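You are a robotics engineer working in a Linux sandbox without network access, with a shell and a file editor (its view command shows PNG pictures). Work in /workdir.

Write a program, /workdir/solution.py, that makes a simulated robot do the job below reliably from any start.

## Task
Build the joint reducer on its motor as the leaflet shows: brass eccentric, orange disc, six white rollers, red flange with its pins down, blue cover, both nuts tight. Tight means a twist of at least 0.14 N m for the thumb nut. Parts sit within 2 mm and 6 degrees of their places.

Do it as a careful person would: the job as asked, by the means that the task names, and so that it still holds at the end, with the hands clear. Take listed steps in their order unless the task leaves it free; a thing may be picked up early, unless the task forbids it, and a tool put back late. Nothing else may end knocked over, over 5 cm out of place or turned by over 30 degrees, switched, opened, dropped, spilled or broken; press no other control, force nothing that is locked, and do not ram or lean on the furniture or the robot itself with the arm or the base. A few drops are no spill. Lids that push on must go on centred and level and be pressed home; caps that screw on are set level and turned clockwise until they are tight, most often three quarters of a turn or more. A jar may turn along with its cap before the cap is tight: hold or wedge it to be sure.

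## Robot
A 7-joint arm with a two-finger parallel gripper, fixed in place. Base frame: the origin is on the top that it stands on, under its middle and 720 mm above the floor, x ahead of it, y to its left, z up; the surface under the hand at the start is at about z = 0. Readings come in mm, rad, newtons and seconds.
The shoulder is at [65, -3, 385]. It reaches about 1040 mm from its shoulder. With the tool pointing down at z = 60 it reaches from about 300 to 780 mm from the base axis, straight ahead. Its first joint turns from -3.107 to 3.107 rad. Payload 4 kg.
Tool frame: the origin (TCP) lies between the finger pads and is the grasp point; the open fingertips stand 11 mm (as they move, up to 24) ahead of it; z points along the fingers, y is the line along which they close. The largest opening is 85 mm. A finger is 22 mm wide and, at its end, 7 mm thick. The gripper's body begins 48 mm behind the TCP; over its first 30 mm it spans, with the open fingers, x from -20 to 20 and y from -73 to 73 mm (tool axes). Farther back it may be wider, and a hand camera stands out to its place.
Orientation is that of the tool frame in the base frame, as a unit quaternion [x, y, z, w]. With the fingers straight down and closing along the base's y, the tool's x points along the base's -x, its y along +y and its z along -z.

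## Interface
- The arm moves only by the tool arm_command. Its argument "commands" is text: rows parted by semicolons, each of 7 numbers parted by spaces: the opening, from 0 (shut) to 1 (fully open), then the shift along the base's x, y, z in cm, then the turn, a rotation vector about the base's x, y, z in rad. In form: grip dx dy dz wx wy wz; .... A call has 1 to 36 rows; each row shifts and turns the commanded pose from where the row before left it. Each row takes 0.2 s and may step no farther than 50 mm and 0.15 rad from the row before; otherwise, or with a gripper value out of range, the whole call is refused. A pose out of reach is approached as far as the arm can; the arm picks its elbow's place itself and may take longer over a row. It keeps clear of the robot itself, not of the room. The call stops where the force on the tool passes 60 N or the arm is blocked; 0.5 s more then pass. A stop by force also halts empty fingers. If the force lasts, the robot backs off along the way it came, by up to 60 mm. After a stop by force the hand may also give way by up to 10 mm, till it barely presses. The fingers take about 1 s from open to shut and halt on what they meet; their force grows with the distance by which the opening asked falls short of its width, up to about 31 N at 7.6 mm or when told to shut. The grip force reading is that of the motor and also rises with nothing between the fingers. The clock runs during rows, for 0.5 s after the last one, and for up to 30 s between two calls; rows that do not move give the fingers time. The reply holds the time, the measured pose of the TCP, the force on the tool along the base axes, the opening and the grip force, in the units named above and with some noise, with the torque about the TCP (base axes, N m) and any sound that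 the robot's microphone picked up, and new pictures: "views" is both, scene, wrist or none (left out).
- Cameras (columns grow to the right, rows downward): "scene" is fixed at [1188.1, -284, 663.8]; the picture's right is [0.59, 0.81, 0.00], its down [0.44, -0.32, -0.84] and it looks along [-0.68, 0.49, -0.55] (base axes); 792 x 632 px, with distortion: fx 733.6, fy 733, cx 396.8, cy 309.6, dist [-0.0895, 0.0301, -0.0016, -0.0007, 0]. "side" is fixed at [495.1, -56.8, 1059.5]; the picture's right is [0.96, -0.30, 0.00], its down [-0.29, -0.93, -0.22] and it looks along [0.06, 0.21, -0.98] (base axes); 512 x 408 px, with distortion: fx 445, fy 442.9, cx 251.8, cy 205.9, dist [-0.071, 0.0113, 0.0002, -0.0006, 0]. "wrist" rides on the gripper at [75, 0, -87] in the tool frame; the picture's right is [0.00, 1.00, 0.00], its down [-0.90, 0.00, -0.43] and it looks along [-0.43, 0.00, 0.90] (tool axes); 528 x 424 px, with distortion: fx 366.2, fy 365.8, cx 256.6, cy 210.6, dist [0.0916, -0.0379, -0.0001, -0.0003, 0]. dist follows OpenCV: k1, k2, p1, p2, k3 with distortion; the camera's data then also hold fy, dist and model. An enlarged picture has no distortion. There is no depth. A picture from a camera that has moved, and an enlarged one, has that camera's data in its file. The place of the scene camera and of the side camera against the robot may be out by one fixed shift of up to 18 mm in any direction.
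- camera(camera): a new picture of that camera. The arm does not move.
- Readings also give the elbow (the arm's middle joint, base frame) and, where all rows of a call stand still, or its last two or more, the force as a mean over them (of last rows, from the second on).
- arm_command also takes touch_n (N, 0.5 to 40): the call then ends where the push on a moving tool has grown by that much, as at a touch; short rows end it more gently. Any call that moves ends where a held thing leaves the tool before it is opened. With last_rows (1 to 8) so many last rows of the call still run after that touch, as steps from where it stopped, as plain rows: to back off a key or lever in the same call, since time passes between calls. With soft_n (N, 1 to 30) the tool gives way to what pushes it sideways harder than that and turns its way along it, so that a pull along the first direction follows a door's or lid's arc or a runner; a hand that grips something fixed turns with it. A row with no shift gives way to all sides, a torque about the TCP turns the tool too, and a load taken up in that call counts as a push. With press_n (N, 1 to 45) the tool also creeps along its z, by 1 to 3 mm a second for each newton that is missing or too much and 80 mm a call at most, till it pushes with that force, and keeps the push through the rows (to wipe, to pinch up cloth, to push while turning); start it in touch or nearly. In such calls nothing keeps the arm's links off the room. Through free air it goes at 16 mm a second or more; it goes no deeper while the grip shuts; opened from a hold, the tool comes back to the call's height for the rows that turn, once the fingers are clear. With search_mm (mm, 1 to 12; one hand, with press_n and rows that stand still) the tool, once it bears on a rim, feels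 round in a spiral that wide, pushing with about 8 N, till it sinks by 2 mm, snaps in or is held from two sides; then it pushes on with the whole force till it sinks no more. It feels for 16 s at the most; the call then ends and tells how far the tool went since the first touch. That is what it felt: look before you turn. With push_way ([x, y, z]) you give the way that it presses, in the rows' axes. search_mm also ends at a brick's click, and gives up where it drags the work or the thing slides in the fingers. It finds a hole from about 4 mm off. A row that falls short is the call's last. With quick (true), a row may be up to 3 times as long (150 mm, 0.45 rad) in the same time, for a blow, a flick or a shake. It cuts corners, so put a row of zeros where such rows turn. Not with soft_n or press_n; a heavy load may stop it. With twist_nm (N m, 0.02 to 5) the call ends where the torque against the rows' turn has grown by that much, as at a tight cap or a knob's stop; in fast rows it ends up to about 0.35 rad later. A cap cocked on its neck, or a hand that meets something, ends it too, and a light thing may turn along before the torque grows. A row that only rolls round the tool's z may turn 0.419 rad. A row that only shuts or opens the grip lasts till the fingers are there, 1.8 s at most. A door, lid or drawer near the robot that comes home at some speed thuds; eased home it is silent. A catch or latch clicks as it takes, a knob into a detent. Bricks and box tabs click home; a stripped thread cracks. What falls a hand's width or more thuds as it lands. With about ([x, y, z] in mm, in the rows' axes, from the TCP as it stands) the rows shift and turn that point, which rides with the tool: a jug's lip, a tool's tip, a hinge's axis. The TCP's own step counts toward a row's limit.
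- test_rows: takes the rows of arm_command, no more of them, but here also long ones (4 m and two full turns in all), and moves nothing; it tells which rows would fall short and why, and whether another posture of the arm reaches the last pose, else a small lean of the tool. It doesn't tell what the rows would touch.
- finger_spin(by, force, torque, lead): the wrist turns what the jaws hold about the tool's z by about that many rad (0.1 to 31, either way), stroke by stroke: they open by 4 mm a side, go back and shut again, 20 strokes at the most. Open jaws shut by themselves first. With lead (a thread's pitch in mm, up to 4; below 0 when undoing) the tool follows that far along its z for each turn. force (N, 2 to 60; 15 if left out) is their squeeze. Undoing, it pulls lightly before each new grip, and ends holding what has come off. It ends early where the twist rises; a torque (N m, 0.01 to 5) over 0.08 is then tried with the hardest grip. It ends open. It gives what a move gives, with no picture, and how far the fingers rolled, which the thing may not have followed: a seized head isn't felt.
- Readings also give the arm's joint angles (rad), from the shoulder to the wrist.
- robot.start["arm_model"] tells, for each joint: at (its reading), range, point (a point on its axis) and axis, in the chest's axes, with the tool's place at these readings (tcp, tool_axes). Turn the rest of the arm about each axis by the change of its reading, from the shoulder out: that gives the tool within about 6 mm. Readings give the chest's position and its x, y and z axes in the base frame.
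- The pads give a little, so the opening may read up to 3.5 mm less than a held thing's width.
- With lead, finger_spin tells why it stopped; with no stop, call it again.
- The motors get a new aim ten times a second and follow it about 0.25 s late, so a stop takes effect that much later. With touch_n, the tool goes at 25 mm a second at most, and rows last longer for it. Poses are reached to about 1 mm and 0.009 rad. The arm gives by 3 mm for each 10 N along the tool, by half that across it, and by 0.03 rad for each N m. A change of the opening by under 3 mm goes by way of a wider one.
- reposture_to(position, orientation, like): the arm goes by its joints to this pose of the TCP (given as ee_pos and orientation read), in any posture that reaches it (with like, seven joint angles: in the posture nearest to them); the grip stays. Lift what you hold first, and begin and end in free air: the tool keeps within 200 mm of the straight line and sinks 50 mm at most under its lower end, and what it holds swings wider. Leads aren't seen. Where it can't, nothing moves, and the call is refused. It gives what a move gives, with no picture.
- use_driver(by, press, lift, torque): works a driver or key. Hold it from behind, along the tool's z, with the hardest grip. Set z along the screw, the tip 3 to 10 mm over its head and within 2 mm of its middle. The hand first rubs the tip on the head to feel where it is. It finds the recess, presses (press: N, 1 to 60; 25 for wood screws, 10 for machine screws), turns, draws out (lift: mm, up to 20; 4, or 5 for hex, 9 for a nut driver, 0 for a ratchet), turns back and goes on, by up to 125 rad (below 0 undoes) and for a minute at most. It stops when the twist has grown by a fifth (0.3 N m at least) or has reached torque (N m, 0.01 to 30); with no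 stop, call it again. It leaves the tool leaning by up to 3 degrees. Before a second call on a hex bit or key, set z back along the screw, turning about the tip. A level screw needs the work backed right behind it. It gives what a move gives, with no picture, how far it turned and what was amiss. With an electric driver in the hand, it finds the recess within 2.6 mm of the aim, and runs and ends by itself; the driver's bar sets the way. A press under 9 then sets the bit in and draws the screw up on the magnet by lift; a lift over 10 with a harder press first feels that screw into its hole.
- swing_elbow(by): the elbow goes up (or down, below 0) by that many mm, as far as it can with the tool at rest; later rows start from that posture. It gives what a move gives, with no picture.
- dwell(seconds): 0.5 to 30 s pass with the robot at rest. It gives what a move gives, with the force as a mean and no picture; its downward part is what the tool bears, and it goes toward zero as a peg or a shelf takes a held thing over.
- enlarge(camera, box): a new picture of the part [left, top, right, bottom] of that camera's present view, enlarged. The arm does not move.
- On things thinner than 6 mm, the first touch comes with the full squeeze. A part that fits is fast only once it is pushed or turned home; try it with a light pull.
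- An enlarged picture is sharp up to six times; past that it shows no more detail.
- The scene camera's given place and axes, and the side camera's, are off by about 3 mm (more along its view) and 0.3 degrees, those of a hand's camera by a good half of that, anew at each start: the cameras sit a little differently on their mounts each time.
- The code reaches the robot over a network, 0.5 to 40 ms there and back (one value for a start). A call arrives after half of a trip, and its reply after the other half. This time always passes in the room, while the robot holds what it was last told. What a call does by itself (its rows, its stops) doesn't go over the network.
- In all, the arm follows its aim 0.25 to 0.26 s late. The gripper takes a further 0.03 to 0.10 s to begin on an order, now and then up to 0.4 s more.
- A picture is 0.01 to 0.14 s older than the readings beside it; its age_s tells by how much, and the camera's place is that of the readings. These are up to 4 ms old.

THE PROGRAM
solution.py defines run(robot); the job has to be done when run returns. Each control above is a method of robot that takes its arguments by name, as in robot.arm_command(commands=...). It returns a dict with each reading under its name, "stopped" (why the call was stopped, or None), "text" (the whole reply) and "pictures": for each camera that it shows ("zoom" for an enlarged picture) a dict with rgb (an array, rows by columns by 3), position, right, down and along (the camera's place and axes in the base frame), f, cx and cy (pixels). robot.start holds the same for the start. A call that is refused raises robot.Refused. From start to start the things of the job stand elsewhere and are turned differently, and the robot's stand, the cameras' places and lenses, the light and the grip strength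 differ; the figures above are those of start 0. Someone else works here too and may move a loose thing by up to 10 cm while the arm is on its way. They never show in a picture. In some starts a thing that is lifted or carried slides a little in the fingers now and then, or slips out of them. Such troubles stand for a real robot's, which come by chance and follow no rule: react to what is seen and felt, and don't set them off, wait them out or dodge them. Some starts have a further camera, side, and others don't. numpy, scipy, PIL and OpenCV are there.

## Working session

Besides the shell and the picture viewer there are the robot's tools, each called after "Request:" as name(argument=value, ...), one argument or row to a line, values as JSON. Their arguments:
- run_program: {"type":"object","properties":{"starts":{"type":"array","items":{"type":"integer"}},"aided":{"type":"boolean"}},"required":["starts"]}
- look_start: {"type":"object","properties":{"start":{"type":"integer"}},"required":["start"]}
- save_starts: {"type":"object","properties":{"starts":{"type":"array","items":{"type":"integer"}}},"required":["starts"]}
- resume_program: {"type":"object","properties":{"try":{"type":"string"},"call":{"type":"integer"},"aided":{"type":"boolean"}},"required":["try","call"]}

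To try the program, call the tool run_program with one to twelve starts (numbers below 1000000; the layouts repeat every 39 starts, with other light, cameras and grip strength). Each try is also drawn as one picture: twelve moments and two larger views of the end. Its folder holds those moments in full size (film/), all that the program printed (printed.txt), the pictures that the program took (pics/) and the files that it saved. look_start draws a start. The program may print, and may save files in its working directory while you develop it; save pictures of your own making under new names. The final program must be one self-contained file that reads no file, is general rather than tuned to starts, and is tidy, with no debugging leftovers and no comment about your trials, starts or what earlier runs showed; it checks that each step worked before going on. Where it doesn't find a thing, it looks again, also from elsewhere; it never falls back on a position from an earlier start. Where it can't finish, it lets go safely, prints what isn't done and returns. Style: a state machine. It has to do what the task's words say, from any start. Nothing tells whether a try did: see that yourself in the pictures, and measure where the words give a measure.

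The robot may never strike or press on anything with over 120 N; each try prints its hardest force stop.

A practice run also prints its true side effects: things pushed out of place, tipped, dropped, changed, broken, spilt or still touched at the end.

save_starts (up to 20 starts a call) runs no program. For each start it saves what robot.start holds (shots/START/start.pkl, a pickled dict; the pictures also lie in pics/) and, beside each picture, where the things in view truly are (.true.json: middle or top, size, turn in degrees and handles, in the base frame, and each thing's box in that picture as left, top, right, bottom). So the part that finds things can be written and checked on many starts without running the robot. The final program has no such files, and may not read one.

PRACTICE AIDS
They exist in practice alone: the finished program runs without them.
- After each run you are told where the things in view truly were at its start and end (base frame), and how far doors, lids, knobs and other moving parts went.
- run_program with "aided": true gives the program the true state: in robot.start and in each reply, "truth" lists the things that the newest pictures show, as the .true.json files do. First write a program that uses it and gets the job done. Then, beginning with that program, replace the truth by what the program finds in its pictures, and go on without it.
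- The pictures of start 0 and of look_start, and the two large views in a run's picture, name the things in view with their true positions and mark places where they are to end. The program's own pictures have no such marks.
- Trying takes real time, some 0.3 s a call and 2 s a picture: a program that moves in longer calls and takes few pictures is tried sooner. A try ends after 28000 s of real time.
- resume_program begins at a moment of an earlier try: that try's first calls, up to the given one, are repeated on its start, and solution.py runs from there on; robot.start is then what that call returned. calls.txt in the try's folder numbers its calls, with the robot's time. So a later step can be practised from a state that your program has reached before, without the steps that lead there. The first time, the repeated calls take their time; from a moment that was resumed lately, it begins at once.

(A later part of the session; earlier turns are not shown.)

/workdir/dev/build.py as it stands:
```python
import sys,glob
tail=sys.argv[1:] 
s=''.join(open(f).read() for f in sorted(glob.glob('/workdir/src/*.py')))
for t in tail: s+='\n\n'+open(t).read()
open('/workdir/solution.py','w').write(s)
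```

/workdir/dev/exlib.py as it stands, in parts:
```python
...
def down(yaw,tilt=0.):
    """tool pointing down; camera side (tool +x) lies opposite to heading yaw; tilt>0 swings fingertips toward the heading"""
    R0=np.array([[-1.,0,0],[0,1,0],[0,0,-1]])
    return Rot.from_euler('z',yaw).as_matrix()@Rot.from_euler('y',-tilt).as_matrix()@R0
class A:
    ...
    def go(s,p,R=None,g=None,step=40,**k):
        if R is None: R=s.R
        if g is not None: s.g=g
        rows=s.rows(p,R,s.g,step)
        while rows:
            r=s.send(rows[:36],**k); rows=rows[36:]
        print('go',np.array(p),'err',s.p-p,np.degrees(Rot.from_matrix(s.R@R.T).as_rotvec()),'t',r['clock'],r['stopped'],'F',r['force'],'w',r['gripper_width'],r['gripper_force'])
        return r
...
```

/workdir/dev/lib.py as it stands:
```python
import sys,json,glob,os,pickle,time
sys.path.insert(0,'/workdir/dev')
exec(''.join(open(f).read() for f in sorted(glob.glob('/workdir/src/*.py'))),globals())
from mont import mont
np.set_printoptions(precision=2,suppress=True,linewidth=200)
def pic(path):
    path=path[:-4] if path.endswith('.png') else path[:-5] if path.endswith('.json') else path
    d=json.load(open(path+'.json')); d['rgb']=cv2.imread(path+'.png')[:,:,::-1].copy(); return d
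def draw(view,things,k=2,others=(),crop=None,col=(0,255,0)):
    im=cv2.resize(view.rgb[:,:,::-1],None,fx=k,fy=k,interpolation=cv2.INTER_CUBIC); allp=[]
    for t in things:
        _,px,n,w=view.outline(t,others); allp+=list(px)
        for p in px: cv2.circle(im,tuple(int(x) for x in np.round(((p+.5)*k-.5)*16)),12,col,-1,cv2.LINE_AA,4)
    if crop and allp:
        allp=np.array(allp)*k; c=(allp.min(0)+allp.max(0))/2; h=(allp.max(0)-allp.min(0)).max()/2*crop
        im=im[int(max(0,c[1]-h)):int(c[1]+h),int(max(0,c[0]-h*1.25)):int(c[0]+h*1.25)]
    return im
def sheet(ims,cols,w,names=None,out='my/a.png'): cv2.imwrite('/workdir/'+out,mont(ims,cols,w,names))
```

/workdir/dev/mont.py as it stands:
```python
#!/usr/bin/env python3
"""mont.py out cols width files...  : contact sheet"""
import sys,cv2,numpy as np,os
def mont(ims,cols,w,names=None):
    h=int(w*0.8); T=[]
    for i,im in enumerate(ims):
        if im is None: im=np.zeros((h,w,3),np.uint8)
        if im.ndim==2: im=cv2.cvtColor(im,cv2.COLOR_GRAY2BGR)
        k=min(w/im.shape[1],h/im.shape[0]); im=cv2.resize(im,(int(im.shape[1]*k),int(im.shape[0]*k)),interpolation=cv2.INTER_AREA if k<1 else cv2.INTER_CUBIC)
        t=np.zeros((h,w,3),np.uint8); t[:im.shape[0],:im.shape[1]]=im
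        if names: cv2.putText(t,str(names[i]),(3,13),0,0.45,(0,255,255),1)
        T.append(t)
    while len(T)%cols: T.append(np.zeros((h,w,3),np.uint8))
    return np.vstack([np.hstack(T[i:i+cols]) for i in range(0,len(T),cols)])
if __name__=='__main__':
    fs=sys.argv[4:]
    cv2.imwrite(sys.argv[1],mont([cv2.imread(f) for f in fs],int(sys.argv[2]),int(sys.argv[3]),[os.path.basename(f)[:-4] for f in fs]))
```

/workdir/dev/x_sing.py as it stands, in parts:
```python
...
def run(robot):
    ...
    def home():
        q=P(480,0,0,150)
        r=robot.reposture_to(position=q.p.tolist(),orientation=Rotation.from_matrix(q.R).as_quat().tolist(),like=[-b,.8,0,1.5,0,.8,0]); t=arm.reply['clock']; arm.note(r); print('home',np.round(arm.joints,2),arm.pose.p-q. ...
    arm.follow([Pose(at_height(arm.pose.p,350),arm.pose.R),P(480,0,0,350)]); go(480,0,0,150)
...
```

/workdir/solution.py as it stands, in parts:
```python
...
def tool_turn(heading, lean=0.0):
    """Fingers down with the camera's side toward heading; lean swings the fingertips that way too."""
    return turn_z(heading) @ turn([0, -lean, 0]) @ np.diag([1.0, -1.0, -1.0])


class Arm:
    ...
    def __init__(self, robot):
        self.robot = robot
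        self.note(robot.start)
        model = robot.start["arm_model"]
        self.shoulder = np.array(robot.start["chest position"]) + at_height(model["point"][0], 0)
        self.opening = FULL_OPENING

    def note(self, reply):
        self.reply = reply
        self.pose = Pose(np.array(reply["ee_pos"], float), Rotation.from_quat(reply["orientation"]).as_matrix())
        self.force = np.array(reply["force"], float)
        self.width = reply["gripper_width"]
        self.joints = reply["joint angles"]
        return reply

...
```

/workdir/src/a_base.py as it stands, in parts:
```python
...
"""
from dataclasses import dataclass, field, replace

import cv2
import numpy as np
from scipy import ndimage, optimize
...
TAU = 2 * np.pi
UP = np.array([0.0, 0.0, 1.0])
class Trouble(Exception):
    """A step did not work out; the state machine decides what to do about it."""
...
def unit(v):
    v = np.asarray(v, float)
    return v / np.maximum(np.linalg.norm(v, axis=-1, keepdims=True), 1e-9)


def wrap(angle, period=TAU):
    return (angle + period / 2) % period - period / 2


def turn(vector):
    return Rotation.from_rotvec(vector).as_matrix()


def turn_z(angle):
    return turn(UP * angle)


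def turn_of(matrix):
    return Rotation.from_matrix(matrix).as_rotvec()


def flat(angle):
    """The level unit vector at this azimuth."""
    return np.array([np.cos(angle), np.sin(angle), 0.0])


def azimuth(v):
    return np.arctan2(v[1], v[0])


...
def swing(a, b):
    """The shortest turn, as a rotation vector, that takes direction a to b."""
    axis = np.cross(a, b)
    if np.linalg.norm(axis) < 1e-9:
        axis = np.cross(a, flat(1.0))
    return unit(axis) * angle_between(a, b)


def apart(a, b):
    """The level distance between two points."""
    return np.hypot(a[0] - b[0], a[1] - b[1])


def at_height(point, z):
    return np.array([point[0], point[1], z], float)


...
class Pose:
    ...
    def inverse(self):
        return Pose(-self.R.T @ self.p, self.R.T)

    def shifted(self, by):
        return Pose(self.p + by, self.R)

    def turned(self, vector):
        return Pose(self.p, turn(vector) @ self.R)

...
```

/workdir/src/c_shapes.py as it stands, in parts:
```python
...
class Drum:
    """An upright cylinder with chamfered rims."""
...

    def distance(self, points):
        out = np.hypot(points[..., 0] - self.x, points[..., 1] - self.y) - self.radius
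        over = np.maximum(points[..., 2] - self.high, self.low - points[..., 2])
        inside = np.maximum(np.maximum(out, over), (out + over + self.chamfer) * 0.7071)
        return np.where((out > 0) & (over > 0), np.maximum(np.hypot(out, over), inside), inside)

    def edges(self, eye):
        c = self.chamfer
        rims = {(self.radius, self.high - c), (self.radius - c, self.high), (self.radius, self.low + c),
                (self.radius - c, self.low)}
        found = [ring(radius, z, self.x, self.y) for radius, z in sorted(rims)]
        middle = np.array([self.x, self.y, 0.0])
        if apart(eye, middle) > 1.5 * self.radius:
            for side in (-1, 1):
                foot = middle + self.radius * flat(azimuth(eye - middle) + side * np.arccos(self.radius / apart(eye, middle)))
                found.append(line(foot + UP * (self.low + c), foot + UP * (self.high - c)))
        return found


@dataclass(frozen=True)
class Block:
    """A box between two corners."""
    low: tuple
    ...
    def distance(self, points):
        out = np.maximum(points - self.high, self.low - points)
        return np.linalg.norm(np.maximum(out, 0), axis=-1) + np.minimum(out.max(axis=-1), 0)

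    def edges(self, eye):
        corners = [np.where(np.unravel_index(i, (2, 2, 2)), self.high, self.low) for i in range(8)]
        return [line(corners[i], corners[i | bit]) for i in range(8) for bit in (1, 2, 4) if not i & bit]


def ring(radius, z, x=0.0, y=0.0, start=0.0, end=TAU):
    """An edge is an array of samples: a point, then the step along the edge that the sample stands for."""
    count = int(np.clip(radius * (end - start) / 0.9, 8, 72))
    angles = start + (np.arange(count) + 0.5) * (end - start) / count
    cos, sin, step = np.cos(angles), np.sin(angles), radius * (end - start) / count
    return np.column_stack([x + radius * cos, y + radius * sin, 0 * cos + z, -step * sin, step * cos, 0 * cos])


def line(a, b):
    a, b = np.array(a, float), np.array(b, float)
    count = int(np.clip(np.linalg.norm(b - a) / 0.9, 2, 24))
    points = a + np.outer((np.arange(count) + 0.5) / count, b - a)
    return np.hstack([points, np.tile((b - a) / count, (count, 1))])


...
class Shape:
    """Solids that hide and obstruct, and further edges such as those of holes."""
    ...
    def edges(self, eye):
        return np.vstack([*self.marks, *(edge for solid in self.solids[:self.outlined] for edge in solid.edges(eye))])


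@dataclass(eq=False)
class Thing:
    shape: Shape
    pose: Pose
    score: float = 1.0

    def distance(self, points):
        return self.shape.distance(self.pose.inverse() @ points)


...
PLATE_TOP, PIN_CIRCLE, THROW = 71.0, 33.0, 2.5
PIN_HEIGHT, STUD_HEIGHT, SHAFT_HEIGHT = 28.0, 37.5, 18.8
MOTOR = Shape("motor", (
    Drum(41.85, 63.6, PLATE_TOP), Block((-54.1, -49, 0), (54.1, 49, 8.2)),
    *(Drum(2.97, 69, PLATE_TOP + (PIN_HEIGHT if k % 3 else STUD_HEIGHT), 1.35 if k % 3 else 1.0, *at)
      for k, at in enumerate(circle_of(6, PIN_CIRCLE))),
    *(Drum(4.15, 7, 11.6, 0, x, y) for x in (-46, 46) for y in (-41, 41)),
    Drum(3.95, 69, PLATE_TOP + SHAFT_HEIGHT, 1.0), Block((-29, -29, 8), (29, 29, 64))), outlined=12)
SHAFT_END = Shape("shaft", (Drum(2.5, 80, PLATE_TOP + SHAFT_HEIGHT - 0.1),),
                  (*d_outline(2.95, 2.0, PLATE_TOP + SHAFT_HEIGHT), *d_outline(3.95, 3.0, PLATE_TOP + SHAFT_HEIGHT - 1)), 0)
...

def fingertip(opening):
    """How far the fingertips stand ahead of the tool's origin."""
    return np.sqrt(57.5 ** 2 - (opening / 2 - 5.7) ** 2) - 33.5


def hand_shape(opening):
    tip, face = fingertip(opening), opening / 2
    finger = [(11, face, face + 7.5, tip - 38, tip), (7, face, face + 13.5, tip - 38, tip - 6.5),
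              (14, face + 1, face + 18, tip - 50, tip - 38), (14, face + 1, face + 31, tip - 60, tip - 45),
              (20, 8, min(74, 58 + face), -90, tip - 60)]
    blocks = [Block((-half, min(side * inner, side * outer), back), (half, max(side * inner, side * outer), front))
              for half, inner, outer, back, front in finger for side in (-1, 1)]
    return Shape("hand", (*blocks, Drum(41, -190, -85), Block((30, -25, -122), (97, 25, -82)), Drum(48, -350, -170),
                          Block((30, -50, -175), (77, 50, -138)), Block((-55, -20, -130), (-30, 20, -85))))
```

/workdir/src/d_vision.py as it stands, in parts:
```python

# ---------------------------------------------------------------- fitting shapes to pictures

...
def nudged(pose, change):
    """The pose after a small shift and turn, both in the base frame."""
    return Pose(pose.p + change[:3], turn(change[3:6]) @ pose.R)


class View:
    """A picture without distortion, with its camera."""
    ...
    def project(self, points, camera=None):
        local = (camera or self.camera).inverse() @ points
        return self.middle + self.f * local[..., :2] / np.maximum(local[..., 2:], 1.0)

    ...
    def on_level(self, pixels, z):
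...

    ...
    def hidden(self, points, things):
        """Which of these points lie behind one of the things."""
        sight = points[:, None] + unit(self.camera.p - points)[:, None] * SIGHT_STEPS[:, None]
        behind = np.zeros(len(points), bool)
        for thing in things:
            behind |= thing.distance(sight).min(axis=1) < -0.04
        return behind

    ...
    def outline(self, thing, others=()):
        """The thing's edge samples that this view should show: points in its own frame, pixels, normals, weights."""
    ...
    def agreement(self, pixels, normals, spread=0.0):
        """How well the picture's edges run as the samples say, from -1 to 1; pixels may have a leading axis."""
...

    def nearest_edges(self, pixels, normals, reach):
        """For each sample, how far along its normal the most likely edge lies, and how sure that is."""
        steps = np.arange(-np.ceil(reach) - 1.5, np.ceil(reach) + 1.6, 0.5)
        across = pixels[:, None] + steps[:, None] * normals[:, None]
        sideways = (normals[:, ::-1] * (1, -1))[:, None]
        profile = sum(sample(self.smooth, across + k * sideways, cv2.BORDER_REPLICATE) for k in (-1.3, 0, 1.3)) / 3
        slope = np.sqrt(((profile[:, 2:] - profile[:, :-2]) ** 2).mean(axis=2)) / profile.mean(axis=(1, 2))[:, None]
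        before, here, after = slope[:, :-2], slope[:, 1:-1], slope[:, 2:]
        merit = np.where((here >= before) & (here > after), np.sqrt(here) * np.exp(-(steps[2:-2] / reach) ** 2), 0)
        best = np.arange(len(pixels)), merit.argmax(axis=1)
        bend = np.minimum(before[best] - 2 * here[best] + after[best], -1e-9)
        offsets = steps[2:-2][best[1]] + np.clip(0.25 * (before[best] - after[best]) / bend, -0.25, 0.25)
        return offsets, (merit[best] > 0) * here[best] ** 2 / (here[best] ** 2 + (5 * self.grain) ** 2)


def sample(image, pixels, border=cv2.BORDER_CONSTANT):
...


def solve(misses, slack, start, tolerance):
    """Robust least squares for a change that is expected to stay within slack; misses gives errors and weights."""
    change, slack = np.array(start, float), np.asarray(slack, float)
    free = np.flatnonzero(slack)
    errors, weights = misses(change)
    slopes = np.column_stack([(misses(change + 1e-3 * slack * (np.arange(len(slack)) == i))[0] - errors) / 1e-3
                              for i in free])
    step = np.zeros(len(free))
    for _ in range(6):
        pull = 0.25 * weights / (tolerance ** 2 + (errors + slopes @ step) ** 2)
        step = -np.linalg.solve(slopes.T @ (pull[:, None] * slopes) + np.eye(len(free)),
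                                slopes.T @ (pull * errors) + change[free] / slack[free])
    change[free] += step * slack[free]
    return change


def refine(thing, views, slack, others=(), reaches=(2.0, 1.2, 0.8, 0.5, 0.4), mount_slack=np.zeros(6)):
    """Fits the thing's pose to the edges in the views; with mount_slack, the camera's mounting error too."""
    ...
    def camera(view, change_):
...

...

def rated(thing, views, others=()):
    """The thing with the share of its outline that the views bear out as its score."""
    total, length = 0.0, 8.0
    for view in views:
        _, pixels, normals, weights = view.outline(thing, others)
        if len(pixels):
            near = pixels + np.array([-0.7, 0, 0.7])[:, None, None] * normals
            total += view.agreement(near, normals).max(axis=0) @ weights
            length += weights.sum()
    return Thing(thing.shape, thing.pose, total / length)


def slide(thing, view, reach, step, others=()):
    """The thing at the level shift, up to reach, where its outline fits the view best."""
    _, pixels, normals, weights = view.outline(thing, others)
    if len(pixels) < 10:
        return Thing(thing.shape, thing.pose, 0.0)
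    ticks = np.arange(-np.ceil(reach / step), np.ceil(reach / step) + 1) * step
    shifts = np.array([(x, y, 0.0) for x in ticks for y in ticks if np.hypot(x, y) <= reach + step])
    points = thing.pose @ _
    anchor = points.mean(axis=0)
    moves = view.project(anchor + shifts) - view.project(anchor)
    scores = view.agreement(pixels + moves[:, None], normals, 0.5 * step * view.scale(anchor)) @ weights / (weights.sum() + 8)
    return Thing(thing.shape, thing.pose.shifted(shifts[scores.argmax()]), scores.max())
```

View /workdir/my/a.png

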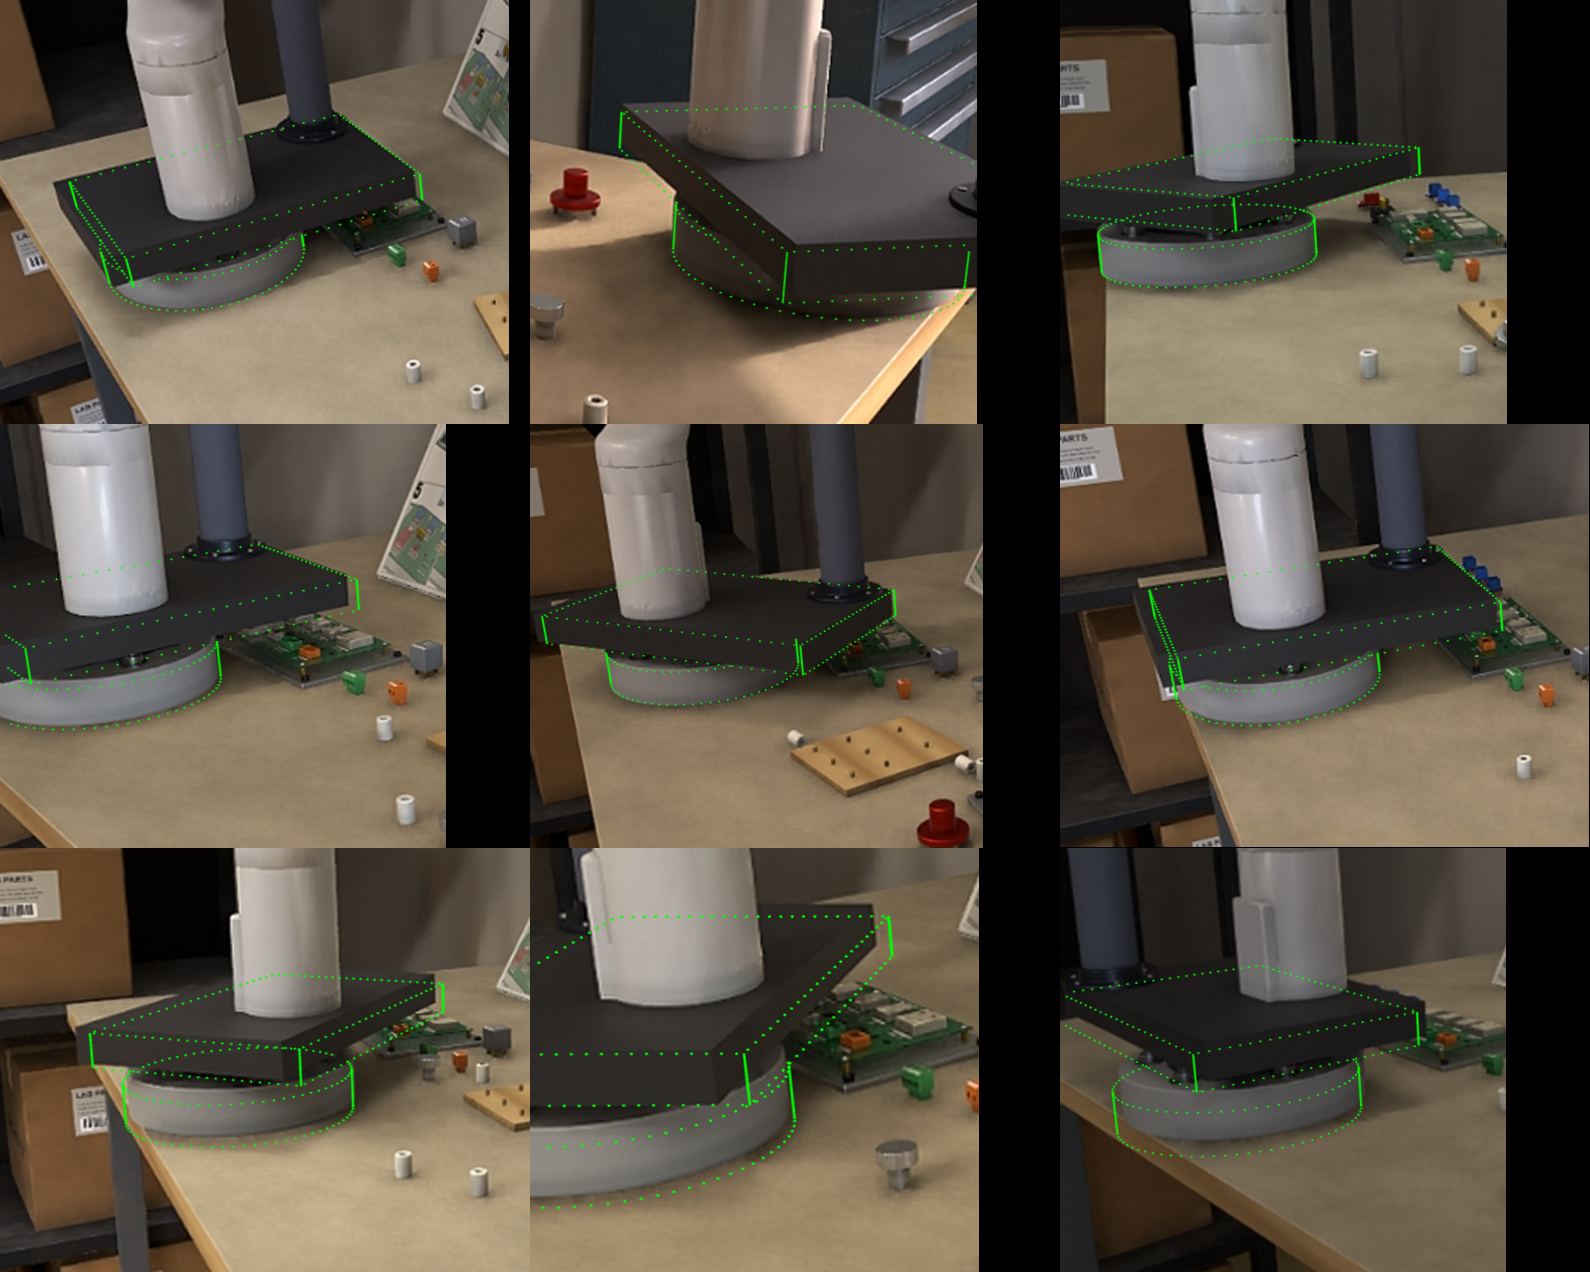

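```bash
cd /workdir && cat > src/b_arm.py <<'EOF'


# ---------------------------------------------------------------- arm

UPPER_ARM, FOREARM, HAND_LENGTH = 420.8, 314.4, 309.5
FULL_OPENING = 85.0
CAMERA_SLANT = 0.4447
CAMERA_IN_TOOL = Pose(np.array([75.0, 0.0, -87.0]), turn([0, -CAMERA_SLANT, 0]) @ turn_z(np.pi / 2))
STILL = (np.zeros(3), np.zeros(3))


def tool_turn(heading, lean=0.0):
    """Fingers down with the camera's side toward heading; lean swings the fingertips that way too."""
    return turn_z(heading) @ turn([0, -lean, 0]) @ np.diag([1.0, -1.0, -1.0])


def lean_and_heading(pose):
    lean = swing(-UP, pose.axis)
    return lean, azimuth(turn(-lean) @ pose.R[:, 0])


class Arm:
    """Moves the tool and keeps the latest readings."""

    def __init__(self, robot):
        self.robot = robot
        self.note(robot.start)
        self.aim = self.pose
        self.shoulder = np.array(robot.start["chest position"]) + at_height(robot.start["arm_model"]["point"][0], 0)
        self.opening = FULL_OPENING

    def note(self, reply):
        self.pose = Pose(np.array(reply["ee_pos"], float), Rotation.from_quat(reply["orientation"]).as_matrix())
        self.force = np.array(reply["force"], float)
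        self.width = reply["gripper_width"]
        self.joints = np.array(reply["joint angles"])
        return reply

    def bearing(self, point):
        return azimuth(point - self.shoulder)

    def posture(self, pose):
        """With the elbow up: the wrist's distance from the shoulder, its bend forward and aside, and its roll."""
        span = pose.p - HAND_LENGTH * pose.axis - self.shoulder
        reach = np.linalg.norm(span)
        cosine = (FOREARM ** 2 + reach ** 2 - UPPER_ARM ** 2) / (2 * FOREARM * reach)
        normal = flat(azimuth(span) + np.pi / 2)
        forearm = turn(normal * np.arccos(np.clip(cosine, -1, 1))) @ span / reach
        bend = swing(forearm, pose.axis)
        forward, aside = bend @ normal, np.cross(normal, bend) @ forearm
        hinge = unit(bend) if forward > 0.1 else normal
        return reach, forward, aside, np.arctan2(np.cross(hinge, pose.R[:, 1]) @ pose.axis, -hinge @ pose.R[:, 1])

    def ease(self, pose):
        """How far a pose is from the arm's limits: 1 is comfortable, below 0 is to be avoided."""
        reach, forward, aside, roll = self.posture(pose)
        unbent = (forward - 0.12) / 0.4
        if reach > 620 and abs(aside) < 0.2 and forward > -0.4:
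            unbent = max(unbent, 0.3)
        return min(1.0, unbent, (729 - reach) / 30, (reach - 255) / 40, (1.95 - np.hypot(forward, aside)) / 0.2,
                   (apart(pose.p - HAND_LENGTH * pose.axis, self.shoulder) - 130) / 60, (2.7 - abs(roll)) / 0.5)

    def path(self, start, goal, step=45.0, arc=False):
        """Poses from start to goal, straight or in an arc round the base; the tool rolls the way its joint allows."""
        (lean, heading), (last_lean, last_heading) = lean_and_heading(start), lean_and_heading(goal)
        bearing, last_bearing = self.bearing(start.p), self.bearing(goal.p)
        sweep = wrap(last_bearing - bearing)
        roll = wrap(last_heading - heading)
        if abs(roll) > 0.5:
            roll = wrap(last_heading - last_bearing) - wrap(heading - bearing) + sweep
        radius, last_radius = apart(start.p, self.shoulder), apart(goal.p, self.shoulder)
        length = np.linalg.norm(goal.p - start.p) + arc * 0.3 * abs(sweep) * max(radius, last_radius)
        count = int(max(1, np.ceil(length / step), np.ceil((abs(roll) + np.linalg.norm(last_lean - lean)) / 0.14)))
        poses = []
        for t in np.arange(1, count + 1) / count:
            point = start.p + t * (goal.p - start.p)
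            if arc:
                point = at_height(self.shoulder + (radius + t * (last_radius - radius)) * flat(bearing + t * sweep), point[2])
            poses.append(Pose(point, turn(lean + t * (last_lean - lean)) @ tool_turn(heading + t * roll)))
        return poses

    def send(self, rows, **options):
        """Runs rows of (shift, turn) with the present opening; returns why they were stopped, or None."""
        grip = self.opening / FULL_OPENING
        text = "; ".join(" ".join(f"{x:.5f}" for x in (grip, *np.divide(shift, 10), *spin)) for shift, spin in rows)
        stopped = self.note(self.robot.arm_command(commands=text, **options))["stopped"]
        for shift, spin in rows:
            self.aim = self.aim.shifted(shift).turned(spin)
        if stopped or self.off(self.aim, 6.0, 0.04):
            self.aim = self.pose
        return stopped

    def off(self, pose, distance, angle):
        return np.linalg.norm(pose.p - self.pose.p) > distance or np.linalg.norm(turn_of(pose.R @ self.pose.R.T)) > angle

    def follow(self, poses, **options):
        rows = [(b.p - a.p, turn_of(b.R @ a.R.T)) for a, b in zip([self.aim, *poses], poses)]
        for i in range(0, len(rows), 36):
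            stopped = self.send(rows[i:i + 36], **options)
            if stopped:
                return stopped
        return None

    def move(self, goal, step=45.0, **options):
        return self.follow(self.path(self.aim, goal, step), **options)

    def correct(self, goal, step=10.0, **options):
        """Moves by what the readings say is missing."""
        return self.move(Pose(self.aim.p + goal.p - self.pose.p, goal.R @ self.pose.R.T @ self.aim.R), step, **options)

    def grip(self, opening):
        self.opening = float(np.clip(opening, 0, FULL_OPENING))
        self.send([STILL])
        return self.width

    def twisted(self):
        """Whether the elbow or the wrist has swung out of the usual posture."""
        return abs(self.joints[2]) > 0.9 or abs(self.joints[4]) > 2.0 or abs(self.joints[6]) > 2.9

    def reposture(self, pose):
        like = [-self.bearing(pose.p), 0.8, 0.0, 1.5, 0.0, 0.8, 0.0]
        self.note(self.robot.reposture_to(position=pose.p.tolist(), like=like,
                                          orientation=Rotation.from_matrix(pose.R).as_quat().tolist()))
        self.aim = self.pose
EOF
python3 - <<'EOF'
s=open('/workdir/src/c_shapes.py').read()
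s=s.replace('''            found.append(line(foot + UP * (self.low + c), foot + UP * (self.high - c)))
        return found
''','''            found.append(line(foot + UP * (self.low + c), foot + UP * (self.high - c)))
        return found

    def surface(self, spacing):
        rim = [self.radius * flat(a) for a in spaced(0, TAU * self.radius, spacing) / self.radius]
        return np.array([point + (self.x, self.y, z) for point in rim for z in spaced(self.low, self.high, spacing)])
''')
s=s.replace('''if not i & bit]

''','''if not i & bit]

    def surface(self, spacing):
        grid = np.array(list(product(*(spaced(a, b, spacing) for a, b in zip(self.low, self.high)))))
        return grid[self.distance(grid) > -1e-6]


def spaced(start, end, spacing):
    return np.linspace(start, end, int(np.ceil((end - start) / spacing)) + 1)

''')
s=s.replace('''for edge in solid.edges(eye))])

''','''for edge in solid.edges(eye))])

    @cached_property
    def surface(self):
        return np.vstack([solid.surface(4.0 if isinstance(solid, Drum) else 40.0) for solid in self.solids])

    @cached_property
    def size(self):
        """The radius of the ball round its origin that holds it."""
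        return np.linalg.norm(self.surface, axis=1).max()

''')
s=s.replace('''    def distance(self, points):
        return self.shape.distance(self.pose.inverse() @ points)
''','''    def distance(self, points, beyond=np.inf):
        """The points' distances from it; those that are sure to exceed beyond are given as that."""
        near = np.sum((points - self.pose.p) ** 2, axis=-1) < (self.shape.size + beyond) ** 2
        distances = np.full(points.shape[:-1], beyond)
        if near.any():
            distances[near] = self.shape.distance(self.pose.inverse() @ points[near])
        return distances
''')
s=s.replace('''def fingertip(''','''PEDESTAL = Shape("pedestal", (Block((-97, -124, 65), (129, 219, 102)), Drum(112, 0, 66), Drum(52, 100, 440, 0, 60, 0),
                              Drum(45, 100, 900, 0, -42, 170)))


def fingertip(''')
s=s.replace("def hand_shape(opening):","@lru_cache\ndef hand_shape(opening):")
s+='''

@lru_cache
def hand_points(opening):
    """Points on the hand, and the margin that each is to keep: little at the fingertips, more farther up."""
    points = np.vstack([solid.surface(4.0 if i < 4 else 8.0 if i < 8 else 17.0 if i < 12 else 26.0)
                        for i, solid in enumerate(hand_shape(opening).solids)])
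    points = points[hand_shape(opening).distance(points) > -0.5]
    return points, np.interp(fingertip(opening) - points[:, 2], (25, 60, 150), (0, 2, 8))
'''
open('/workdir/src/c_shapes.py','w').write(s)
s=open('/workdir/src/a_base.py').read()
s=s.replace("from dataclasses import dataclass, field, replace\n","from dataclasses import dataclass, field, replace\nfrom functools import cached_property, lru_cache\nfrom itertools import product\n")
s=s.replace('''def turn(vector):
    return Rotation.from_rotvec(vector).as_matrix()
''','''def turn(vector):
    return cv2.Rodrigues(np.asarray(vector, float))[0]
''')
open('/workdir/src/a_base.py','w').write(s)
s=open('/workdir/src/d_vision.py').read()
s=s.replace("behind |= thing.distance(sight).min(axis=1) < -0.04","behind |= thing.distance(sight, 0.0).min(axis=1, initial=0.0) < -0.04")
i=s.index("def solve("); j=s.index("def rated(")
s=s[:i]+'''def refine(thing, views, slack, others=(), reaches=(2.0, 1.2, 0.8, 0.5, 0.4), frame=np.eye(3)):
    """Fits the thing's pose to the edges in the views; slack is how far it may shift and turn along frame's axes."""
    basis = (np.kron(np.eye(2), frame) * slack)[:, np.flatnonzero(slack)]
    change, probes = np.zeros(basis.shape[1]), np.eye(basis.shape[1])
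    for reach in reaches:
        pose = nudged(thing.pose, basis @ change)
        errors, slopes, weights = [], [], []
        for view in views:
            points, pixels, normals, lengths = view.outline(Thing(thing.shape, pose), others)
            if len(points) > 5:
                scale = view.scale(pose @ points.mean(axis=0))
                offsets, sure = view.nearest_edges(pixels, normals, max(1.5, reach * scale))
                moved = np.array([view.project(nudged(thing.pose, basis @ (change + 0.01 * probe)) @ points) for probe in probes])
                errors.append(-offsets / scale)
                slopes.append(((moved - pixels) * normals).sum(axis=2).T / (0.01 * scale))
                weights.append(lengths * sure)
        if not errors:
            return Thing(thing.shape, thing.pose, 0.0)
        errors, slopes, weights, step = np.concatenate(errors), np.vstack(slopes), np.concatenate(weights), 0 * change
        for _ in range(6):
            pull = 0.25 * weights / ((0.3 * reach) ** 2 + (errors + slopes @ step) ** 2)
            step = -np.linalg.solve(slopes.T @ (pull[:, None] * slopes) + probes, slopes.T @ (pull * errors) + change)
        change = change + step
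    return rated(Thing(thing.shape, nudged(thing.pose, basis @ change)), views, others)


'''+s[j:]
i=s.index("def slide(")
s=s[:i]+'''def slide(thing, view, reach, step, others=()):
    """The thing at the level shift, up to reach, where its outline fits the view best."""
    points, pixels, normals, weights = view.outline(thing, others)
    if len(pixels) < 10:
        return Thing(thing.shape, thing.pose, 0.0)
    shifts, anchor = level_shifts(reach, step), thing.pose @ points.mean(axis=0)
    moves = view.project(anchor + shifts) - view.project(anchor)
    scores = view.agreement(pixels + moves[:, None], normals, 0.5 * step * view.scale(anchor)) @ weights / (weights.sum() + 8)
    return Thing(thing.shape, thing.pose.shifted(shifts[scores.argmax()]), scores.max())


@lru_cache
def level_shifts(reach, step):
    ticks = np.arange(-np.ceil(reach / step), np.ceil(reach / step) + 1) * step
    return np.array([(x, y, 0.0) for x in ticks for y in ticks if np.hypot(x, y) <= reach + step / 2])


def best(things):
    return max(things, key=lambda thing: thing.score)
'''
s=s.replace("best = np.arange(len(pixels)), merit.argmax(axis=1)","peak = np.arange(len(pixels)), merit.argmax(axis=1)").replace("[best]","[peak]").replace("[best[1]]","[peak[1]]")
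open('/workdir/src/d_vision.py','w').write(s)
EOF
cat > src/e_find.py <<'EOF'


# ---------------------------------------------------------------- finding things in pictures

def motor_guesses(view, count=3):
    """Places where the picture has a dark patch of the motor's size in lighter surroundings, the likeliest first."""
    tone = np.log(view.smooth.max(axis=2) - 16)
    pixels = np.dstack(np.meshgrid(np.arange(0, view.size[0], 2.0), np.arange(0, view.size[1], 2.0)))
    places = view.on_level(pixels, 60.0)
    scale = view.f / np.maximum((places - view.camera.p) @ view.camera.axis, 50.0)[..., None]

    def around(radius):
        return np.array([sample(tone, pixels + scale * radius * flat(k * TAU / 20)[:2], cv2.BORDER_REPLICATE) for k in range(20)])

    merit = (np.percentile(np.maximum(around(56), around(72)), 10, axis=0)
             - np.percentile(np.vstack([around(13), around(26)]), 65, axis=0))
    merit[(np.linalg.norm(places, axis=2) > 950) | (PEDESTAL.distance(places) < 80)] = -np.inf
    guesses = []
    for _ in range(count):
        guesses.append(at_height(places[np.unravel_index(merit.argmax(), merit.shape)], 0))
        merit[np.linalg.norm(places - guesses[-1], axis=2) < 130] = -np.inf
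    return guesses


def fit_motor(view, place):
    rough = best(slide(Thing(MOTOR, Pose(place, turn_z(yaw))), view, 25, 2.0) for yaw in np.radians(np.arange(0, 180, 4)))
    return best(refine(Thing(MOTOR, rough.pose.turned(UP * k * TAU / 6)), [view], (5, 5, 3, 0, 0, 0.1),
                       reaches=(4, 3, 2, 1.2, 0.8, 0.5)) for k in range(3))


def calibrate(sightings):
    """The motor's pose and the hand camera's mounting error that best explain (view, motor's pose in it) pairs."""
    probes = np.array([[40, 0, 95], [-20, 35, 95], [-20, -35, 95], [0, 0, 10.0]])
    first = Pose(at_height(sightings[-1][1].p, 0), turn_z(sightings[-1][1].yaw))

    def unpack(x):
        return nudged(first, np.array([x[0], x[1], 0, 0, 0, x[2]])), Pose(x[3:6], turn(x[6:]))

    def misses(x):
        motor, error = unpack(x)
        seen = [(view.project(motor @ probes, view.stated @ error) - view.project(pose @ probes)) / view.f
                for view, pose in sightings]
        return np.concatenate([np.ravel(seen) / 0.0007, x[3:6] / (1.5, 1.5, 2.5), x[6:] / 0.003])

    return unpack(optimize.least_squares(misses, np.zeros(9), x_scale=[1, 1, 0.01, 1, 1, 1] + [0.003] * 3, loss="soft_l1").x)
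EOF
cat > src/f_bench.py <<'EOF'


# ---------------------------------------------------------------- the bench, and moving over it

class Bench:
    """What is known to stand on the bench."""

    def __init__(self):
        self.fixtures = [Thing(PEDESTAL, Pose(np.zeros(3)))]
        self.loose = []
        self.fitted = []

    def things(self, *without):
        return [thing for thing in self.fixtures + self.loose + self.fitted if thing not in without]

    def clearance(self, points, margins=0.0, without=(), floor=0.0):
        """How much room the points have beyond their margins, up to 30 mm."""
        room = np.minimum(points[..., 2] - floor, 40.0)
        for thing in self.things(*without):
            room = np.minimum(room, thing.distance(points, 40.0))
        return min(30.0, np.min(room - margins))


class Rig:
    """The arm and its camera over the bench."""

    def __init__(self, robot):
        self.robot, self.arm, self.bench = robot, Arm(robot), Bench()
        self.lens = robot.start["pictures"]["wrist"]
        self.mount_error = Pose(np.zeros(3))
        self.held = None
        self.floor = 290.0

    def room(self, pose, opening=None, held=None, **options):
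        """The clearance of the hand at this pose, with a thing that it holds (posed in the tool's frame)."""
        points, margins = hand_points(round(self.arm.width if opening is None else opening))
        if held:
            points = np.vstack([points, held.pose @ held.shape.surface])
            margins = np.concatenate([margins, np.zeros(len(held.shape.surface))])
        return self.bench.clearance(pose @ points, margins, **options)

    def free(self, pose):
        return self.room(pose, held=self.held, floor=self.floor)

    def route(self, goal):
        """The lowest easy way to the goal that keeps clear of everything, as poses."""
        arm, start = self.arm, self.arm.aim
        room, ease = min(12.0, self.free(start) - 1, self.free(goal) - 1), min(0.15, arm.ease(start), arm.ease(goal)) - 0.1
        top = max(start.p[2], goal.p[2])
        for level, upright in product((None, *(z for z in (top, 100, 135, 170, 220, 280, 340) if z >= top)), (False, True)):
            ends = [Pose(at_height(pose.p, level or pose.p[2]), pose.R) for pose in (start, goal)]
            stops = [start, ends[0], *([self.neutral(pose) for pose in ends] if upright else []), ends[1], goal]
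            poses = [pose for a, b in zip(stops, stops[1:]) if a is start or np.abs(a.p - b.p).max() + np.abs(a.R - b.R).max() > 1e-3
                     for pose in arm.path(a, b, arc=True)]
            if all(arm.ease(pose) >= ease for pose in poses) and all(self.free(pose) >= room for pose in self.dense(poses)):
                return poses
        raise Trouble("there is no free way for the hand")

    def dense(self, poses):
        return [pose for a, b in zip([self.arm.aim, *poses], poses) for pose in self.arm.path(a, b, 24.0)]

    def neutral(self, pose):
        """An easy pose near this one, with the fingers straight down."""
        bearing, radius = self.arm.bearing(pose.p), np.clip(apart(pose.p, self.arm.shoulder), 430, 620)
        return Pose(at_height(self.arm.shoulder + radius * flat(bearing), pose.p[2]), tool_turn(bearing))

    def untwist(self):
        """Brings the arm back to its usual posture, high above everything."""
        self.arm.move(Pose(at_height(self.arm.pose.p, max(self.arm.pose.p[2], 380)), self.arm.pose.R))
        self.arm.reposture(self.neutral(self.arm.pose))

    def travel(self, goal):
        for _ in range(3):
            self.arm.follow(self.route(goal))
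            if self.arm.off(goal, 6.0, 0.04) or self.arm.twisted():
                self.untwist()
            else:
                return
        raise Trouble("the arm does not get where it is sent")

    def stand_off(self, target, distance, slant=0.0, heading=None, spread=0.9):
        """Moves the camera to look at the target, slanted from the vertical toward its heading as nearly as it can."""
        arm, options = self.arm, []
        wanted = lean_and_heading(arm.aim)[1] if heading is None else heading
        for side, off in product(arm.bearing(target) + np.arange(-2.0, 2.1, 0.25), np.arange(-spread, spread + 0.01, 0.1)):
            tool = tool_turn(side, CAMERA_SLANT + slant + off)
            pose = Pose(target - tool @ (CAMERA_IN_TOOL @ (UP * distance)), tool)
            ease = arm.ease(pose)
            if ease > 0.1:
                options.append((abs(off) + (0.1 if heading is None else 0.6) * abs(wrap(side - wanted)) - 0.5 * ease, pose))
        for _, pose in sorted(options, key=lambda option: option[0]):
            if self.free(pose) > 8:
                return self.travel(pose)
        raise Trouble("the camera cannot get a view of it")

    def view(self, picture):
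        return View(picture, self.mount_error, [Thing(hand_shape(round(self.arm.width)), self.arm.pose)])

    def look(self):
        return self.view(self.robot.camera(camera="wrist")["pictures"]["wrist"])

    def zoom(self, middle, half):
        """An enlarged view round this pixel, reaching half pixels up and down."""
        size = np.array(self.lens["rgb"].shape[1::-1])
        half = np.clip(half, size[1] / 12, size[1] / 2 - 1) * size / size[1]
        middle = np.clip(middle, half, size - half)
        box = [int(x) for x in (*(middle - half), *(middle + half))]
        return self.view(self.robot.enlarge(camera="wrist", box=box)["pictures"]["zoom"])

    def look_at(self, point, half):
        """An enlarged view that shows at least half mm round the point."""
        local = (self.arm.pose @ CAMERA_IN_TOOL).inverse() @ point
        scale = self.lens["f"] / max(local[2], 1.0)
        return self.zoom((self.lens["cx"], self.lens["cy"]) + scale * local[:2], scale * half)

    def tiles(self):
        """Three enlarged views that together show all that the open fingers leave free."""
        size = np.array(self.lens["rgb"].shape[1::-1])
        return [self.zoom(size * middle, 0.28 * size[1]) for middle in ((0.28, 0.3), (0.72, 0.3), (0.5, 0.72))]
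EOF
cat > src/h_job.py <<'EOF'


# ---------------------------------------------------------------- the job

class Job:
    def __init__(self, robot):
        self.rig = Rig(robot)
        self.arm, self.bench = self.rig.arm, self.rig.bench
        self.motor = None

    def find_motor(self):
        rig = self.rig
        places = [place for name, picture in rig.robot.start["pictures"].items() if name != "wrist"
                  for place in motor_guesses(View(picture), 2)]
        places += [at_height(self.arm.shoulder + 480 * flat(bearing), 0) for bearing in (0, 0.8, -0.8, 1.6, -1.6, 2.4, -2.4)]
        for place in places:
            try:
                rig.stand_off(place, 450, heading=self.arm.bearing(place))
            except Trouble:
                continue
            for guess in motor_guesses(rig.look(), 2):
                view = rig.look_at(guess + 50 * UP, 85)
                motor = fit_motor(view, guess)
                if motor.score > 0.5:
                    return self.measure_motor(view, motor)
        raise Trouble("the motor is nowhere to be seen")

    def measure_motor(self, view, motor):
        """Looks at the motor from three sides, which also tells how the camera really sits on the hand."""
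        rig, sightings, close_ups = self.rig, [(view, motor.pose)], []
        shaft = at_height(motor.pose.p, PLATE_TOP + SHAFT_HEIGHT)
        bearing, rig.floor = self.arm.bearing(shaft), 120.0
        for side in (0.0, 1.75, -1.75):
            rig.stand_off(shaft, 185, -CAMERA_SLANT, bearing + side)
            view = rig.look_at(shaft - 15 * UP, 62)
            seen = refine(slide(motor, view, 10, 1.0), [view], (5, 5, 4, 0.01, 0.01, 0.05), reaches=(3, 2, 1.2, 0.8, 0.5, 0.4, 0.3))
            if seen.score > 0.45:
                sightings.append((view, seen.pose))
                close_ups.append((rig.look_at(shaft, 0), seen.pose))
        if len(close_ups) < 2:
            raise Trouble("the motor could not be measured")
        pose, rig.mount_error = calibrate(sightings)
        scores = [sum(refine(Thing(SHAFT_END, seen.turned(UP * half)), [view], (0.2, 0.2, 0, 0, 0, 0), reaches=(0.4, 0.3)).score
                      for view, seen in close_ups) for half in (0, np.pi)]
        self.motor = Thing(MOTOR, pose.turned(UP * np.pi * np.argmax(scores)))
        self.bench.fixtures.append(self.motor)
        rig.floor = 290.0
        return scores

    def survey(self):
        middle = self.motor.pose.p
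        bearing, views = self.arm.bearing(middle), []
        for place in [middle, *(middle + 260 * flat(bearing + k * TAU / 6) for k in range(6))]:
            try:
                self.rig.stand_off(place, 440, heading=self.arm.bearing(place))
            except Trouble:
                continue
            views += self.rig.tiles()
        return views
EOF
cat > dev/hooks.py <<'EOF'
import json,functools,pickle,time,traceback
LOG=open('log.txt','w')
def log(*a): print(*a,file=LOG,flush=True)
np.set_printoptions(precision=2,suppress=True,linewidth=220)
TRUTH={}; VIEWS=[]
class Spy:
    def __init__(s,r): s.r=r; s.start=r.start; s.Refused=r.Refused; s.n=0; s.last=r.start; s.take(r.start)
    def take(s,rep):
        for t in rep.get('truth') or []:
            for k in [k for k in TRUTH if k[0]==t['name'] and np.linalg.norm(np.subtract(k[1],t['centre']))<4]: del TRUTH[k]
            TRUTH[(t['name'],tuple(t['centre']))]=t
    def __getattr__(s,k):
        f=getattr(s.r,k)
        def g(**kw):
            rep=f(**kw); s.n+=1; s.take(rep); s.last=rep; return rep
        return g
_view=Rig.view
def view(self,picture):
    v=_view(self,picture); v.n=self.robot.n
    VIEWS.append(dict(n=v.n,pic={k:x for k,x in picture.items() if k!='rgb'},tool=(self.arm.pose.p,self.arm.pose.R),width=self.arm.width,mount=(self.mount_error.p,self.mount_error.R)))
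    pickle.dump(VIEWS,open('views.pkl','wb')); return v
Rig.view=view
_untwist=Rig.untwist
def untwist(self):
    log('UNTWIST',self.arm.pose.p,self.arm.joints); _untwist(self)
Rig.untwist=untwist
EOF
cat > dev/x_survey.py <<'EOF'
def run(robot):
    robot=Spy(robot); job=Job(robot)
    tr=Rig.travel
    def travel(self,g):
        t=time.process_time(); tr(self,g); log(robot.n,'travel',g.p,self.arm.pose.p-g.p,self.arm.joints,np.array(self.arm.posture(g)),round(time.process_time()-t,1))
    Rig.travel=travel
    sc=job.find_motor(); n=robot.n
    print('flat',np.array(sc),job.motor.pose.p[:2],round(np.degrees(job.motor.pose.yaw),2),n)
    vs=job.survey()
    pickle.dump(dict(motor=(job.motor.pose.p,job.motor.pose.R),survey=[v.n for v in vs],truth=list(TRUTH.values()),flat=sc),open('survey.pkl','wb'))
EOF
python3 dev/build.py dev/hooks.py dev/x_survey.py && python3 -c "
exec(open('dev/lib.py').read()); print(hand_points(20)[0].shape,PEDESTAL.surface.shape,MOTOR.surface.shape)"; rm -f log.txt
```

```text
(1197, 3) (24936, 3) (759, 3)
```

Request:
run_program(
  starts=[0,27],
  aided=true,
)

```text
start 0: the program ran to its end; ended at 53 s after 43 calls; force stops 0; side effects: none; picture: runs/010_start0/film.png
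truly, at the start (base frame, mm): brass eccentric middle [751.0, 115.0, 6.0], turned -28.0 degrees; lobed disc middle [683.0, 250.0, 22.0], turned 22.0 degrees; ring roller middle [462.0, 140.0, 10.0], turned 73.0 degrees; ring roller middle [266.0, 295.0, 7.0], turned -101.0 degrees; ring roller middle [685.0, 379.0, 10.0], turned 113.0 degrees; ring roller middle [355.0, 83.0, 10.0], turned 11.0 degrees; ring roller middle [428.0, 114.0, 10.0], turned -74.0 degrees; ring roller middle [542.0, 113.0, 10.0], turned -31.0 degrees; output flange middle [555.0, 312.0, 20.0], turned 3.0 degrees; reducer cover middle [858.0, 306.0, 9.0], turned 78.0 degrees; thumb nut middle [478.0, 56.0, 13.0], turned -5.0 degrees; thumb nut middle [633.0, 361.0, 13.0], turned 2.0 degrees; reducer leaflet middle [435.0, 493.0, 133.0], turned 0.0 degrees; mainboard leaflet middle [-5.0, 529.0, 133.0], turned 0.0 degrees; plug-in relay middle [145.0, 260.0, 17.0], turned 6.0 degrees; peg holder middle [341.0, 255.0, 8.0], turned -14.0 degrees
truly, at the end (base frame, mm): brass eccentric middle [751.0, 115.0, 6.0], turned -28.0 degrees; lobed disc middle [683.0, 250.0, 22.0], turned 22.0 degrees; ring roller middle [462.0, 140.0, 10.0], turned 73.0 degrees; ring roller middle [266.0, 295.0, 7.0], turned -101.0 degrees; ring roller middle [685.0, 379.0, 10.0], turned 113.0 degrees; ring roller middle [355.0, 83.0, 10.0], turned 11.0 degrees; ring roller middle [428.0, 114.0, 10.0], turned -74.0 degrees; ring roller middle [542.0, 113.0, 10.0], turned -31.0 degrees; output flange middle [555.0, 312.0, 20.0], turned 3.0 degrees; reducer cover middle [858.0, 306.0, 9.0], turned 78.0 degrees; thumb nut middle [478.0, 56.0, 13.0], turned -5.0 degrees; thumb nut middle [633.0, 361.0, 13.0],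 turned 2.0 degrees; disc holder middle [689.0, 219.0, 11.0], turned 7.0 degrees
flat [1.36 1.75] [524.96 204.09] -179.96 12

start 27: the program ran to its end; ended at 58 s after 43 calls; force stops 0; side effects: none; picture: runs/010_start27/film.png
truly, at the start (base frame, mm): brass eccentric middle [431.0, 206.0, 6.0], turned -175.0 degrees; lobed disc middle [332.0, -117.0, 22.0], turned -110.0 degrees; ring roller middle [477.0, -1.0, 10.0], turned -39.0 degrees; ring roller middle [585.0, 173.0, 10.0], turned -106.0 degrees; ring roller middle [529.0, -11.0, 10.0], turned -118.0 degrees; ring roller middle [407.0, 56.0, 18.0], turned 10.0 degrees; ring roller middle [354.0, 148.0, 10.0], turned -53.0 degrees; ring roller middle [250.0, 242.0, 10.0], turned -148.0 degrees; output flange middle [158.0, -136.0, 20.0], turned 112.0 degrees; reducer cover middle [216.0, -240.0, 9.0], turned -43.0 degrees; thumb nut middle [248.0, 113.0, 13.0], turned 73.0 degrees; thumb nut middle [634.0, 103.0, 13.0], turned -144.0 degrees
truly, at the end (base frame, mm): brass eccentric middle [431.0, 206.0, 6.0], turned -175.0 degrees; lobed disc middle [332.0, -117.0, 22.0], turned -110.0 degrees; ring roller middle [477.0, -1.0, 10.0], turned -39.0 degrees; ring roller middle [585.0, 173.0, 10.0], turned -106.0 degrees; ring roller middle [529.0, -11.0, 10.0], turned -118.0 degrees; ring roller middle [407.0, 56.0, 18.0], turned 10.0 degrees; ring roller middle [354.0, 148.0, 10.0], turned -53.0 degrees; ring roller middle [250.0, 242.0, 10.0], turned -148.0 degrees; output flange middle [158.0, -136.0, 20.0], turned 112.0 degrees; reducer cover middle [216.0, -240.0, 9.0], turned -43.0 degrees; thumb nut middle [248.0, 113.0, 13.0], turned 73.0 degrees; thumb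 nut middle [634.0, 103.0, 13.0], turned -144.0 degrees; reducer leaflet middle [549.0, -195.0, 133.0], turned -133.0 degrees; disc holder middle [305.0, -100.0, 11.0], turned -125.0 degrees
flat [1.95 1.04] [375.69  14.35] 44.94 15
```

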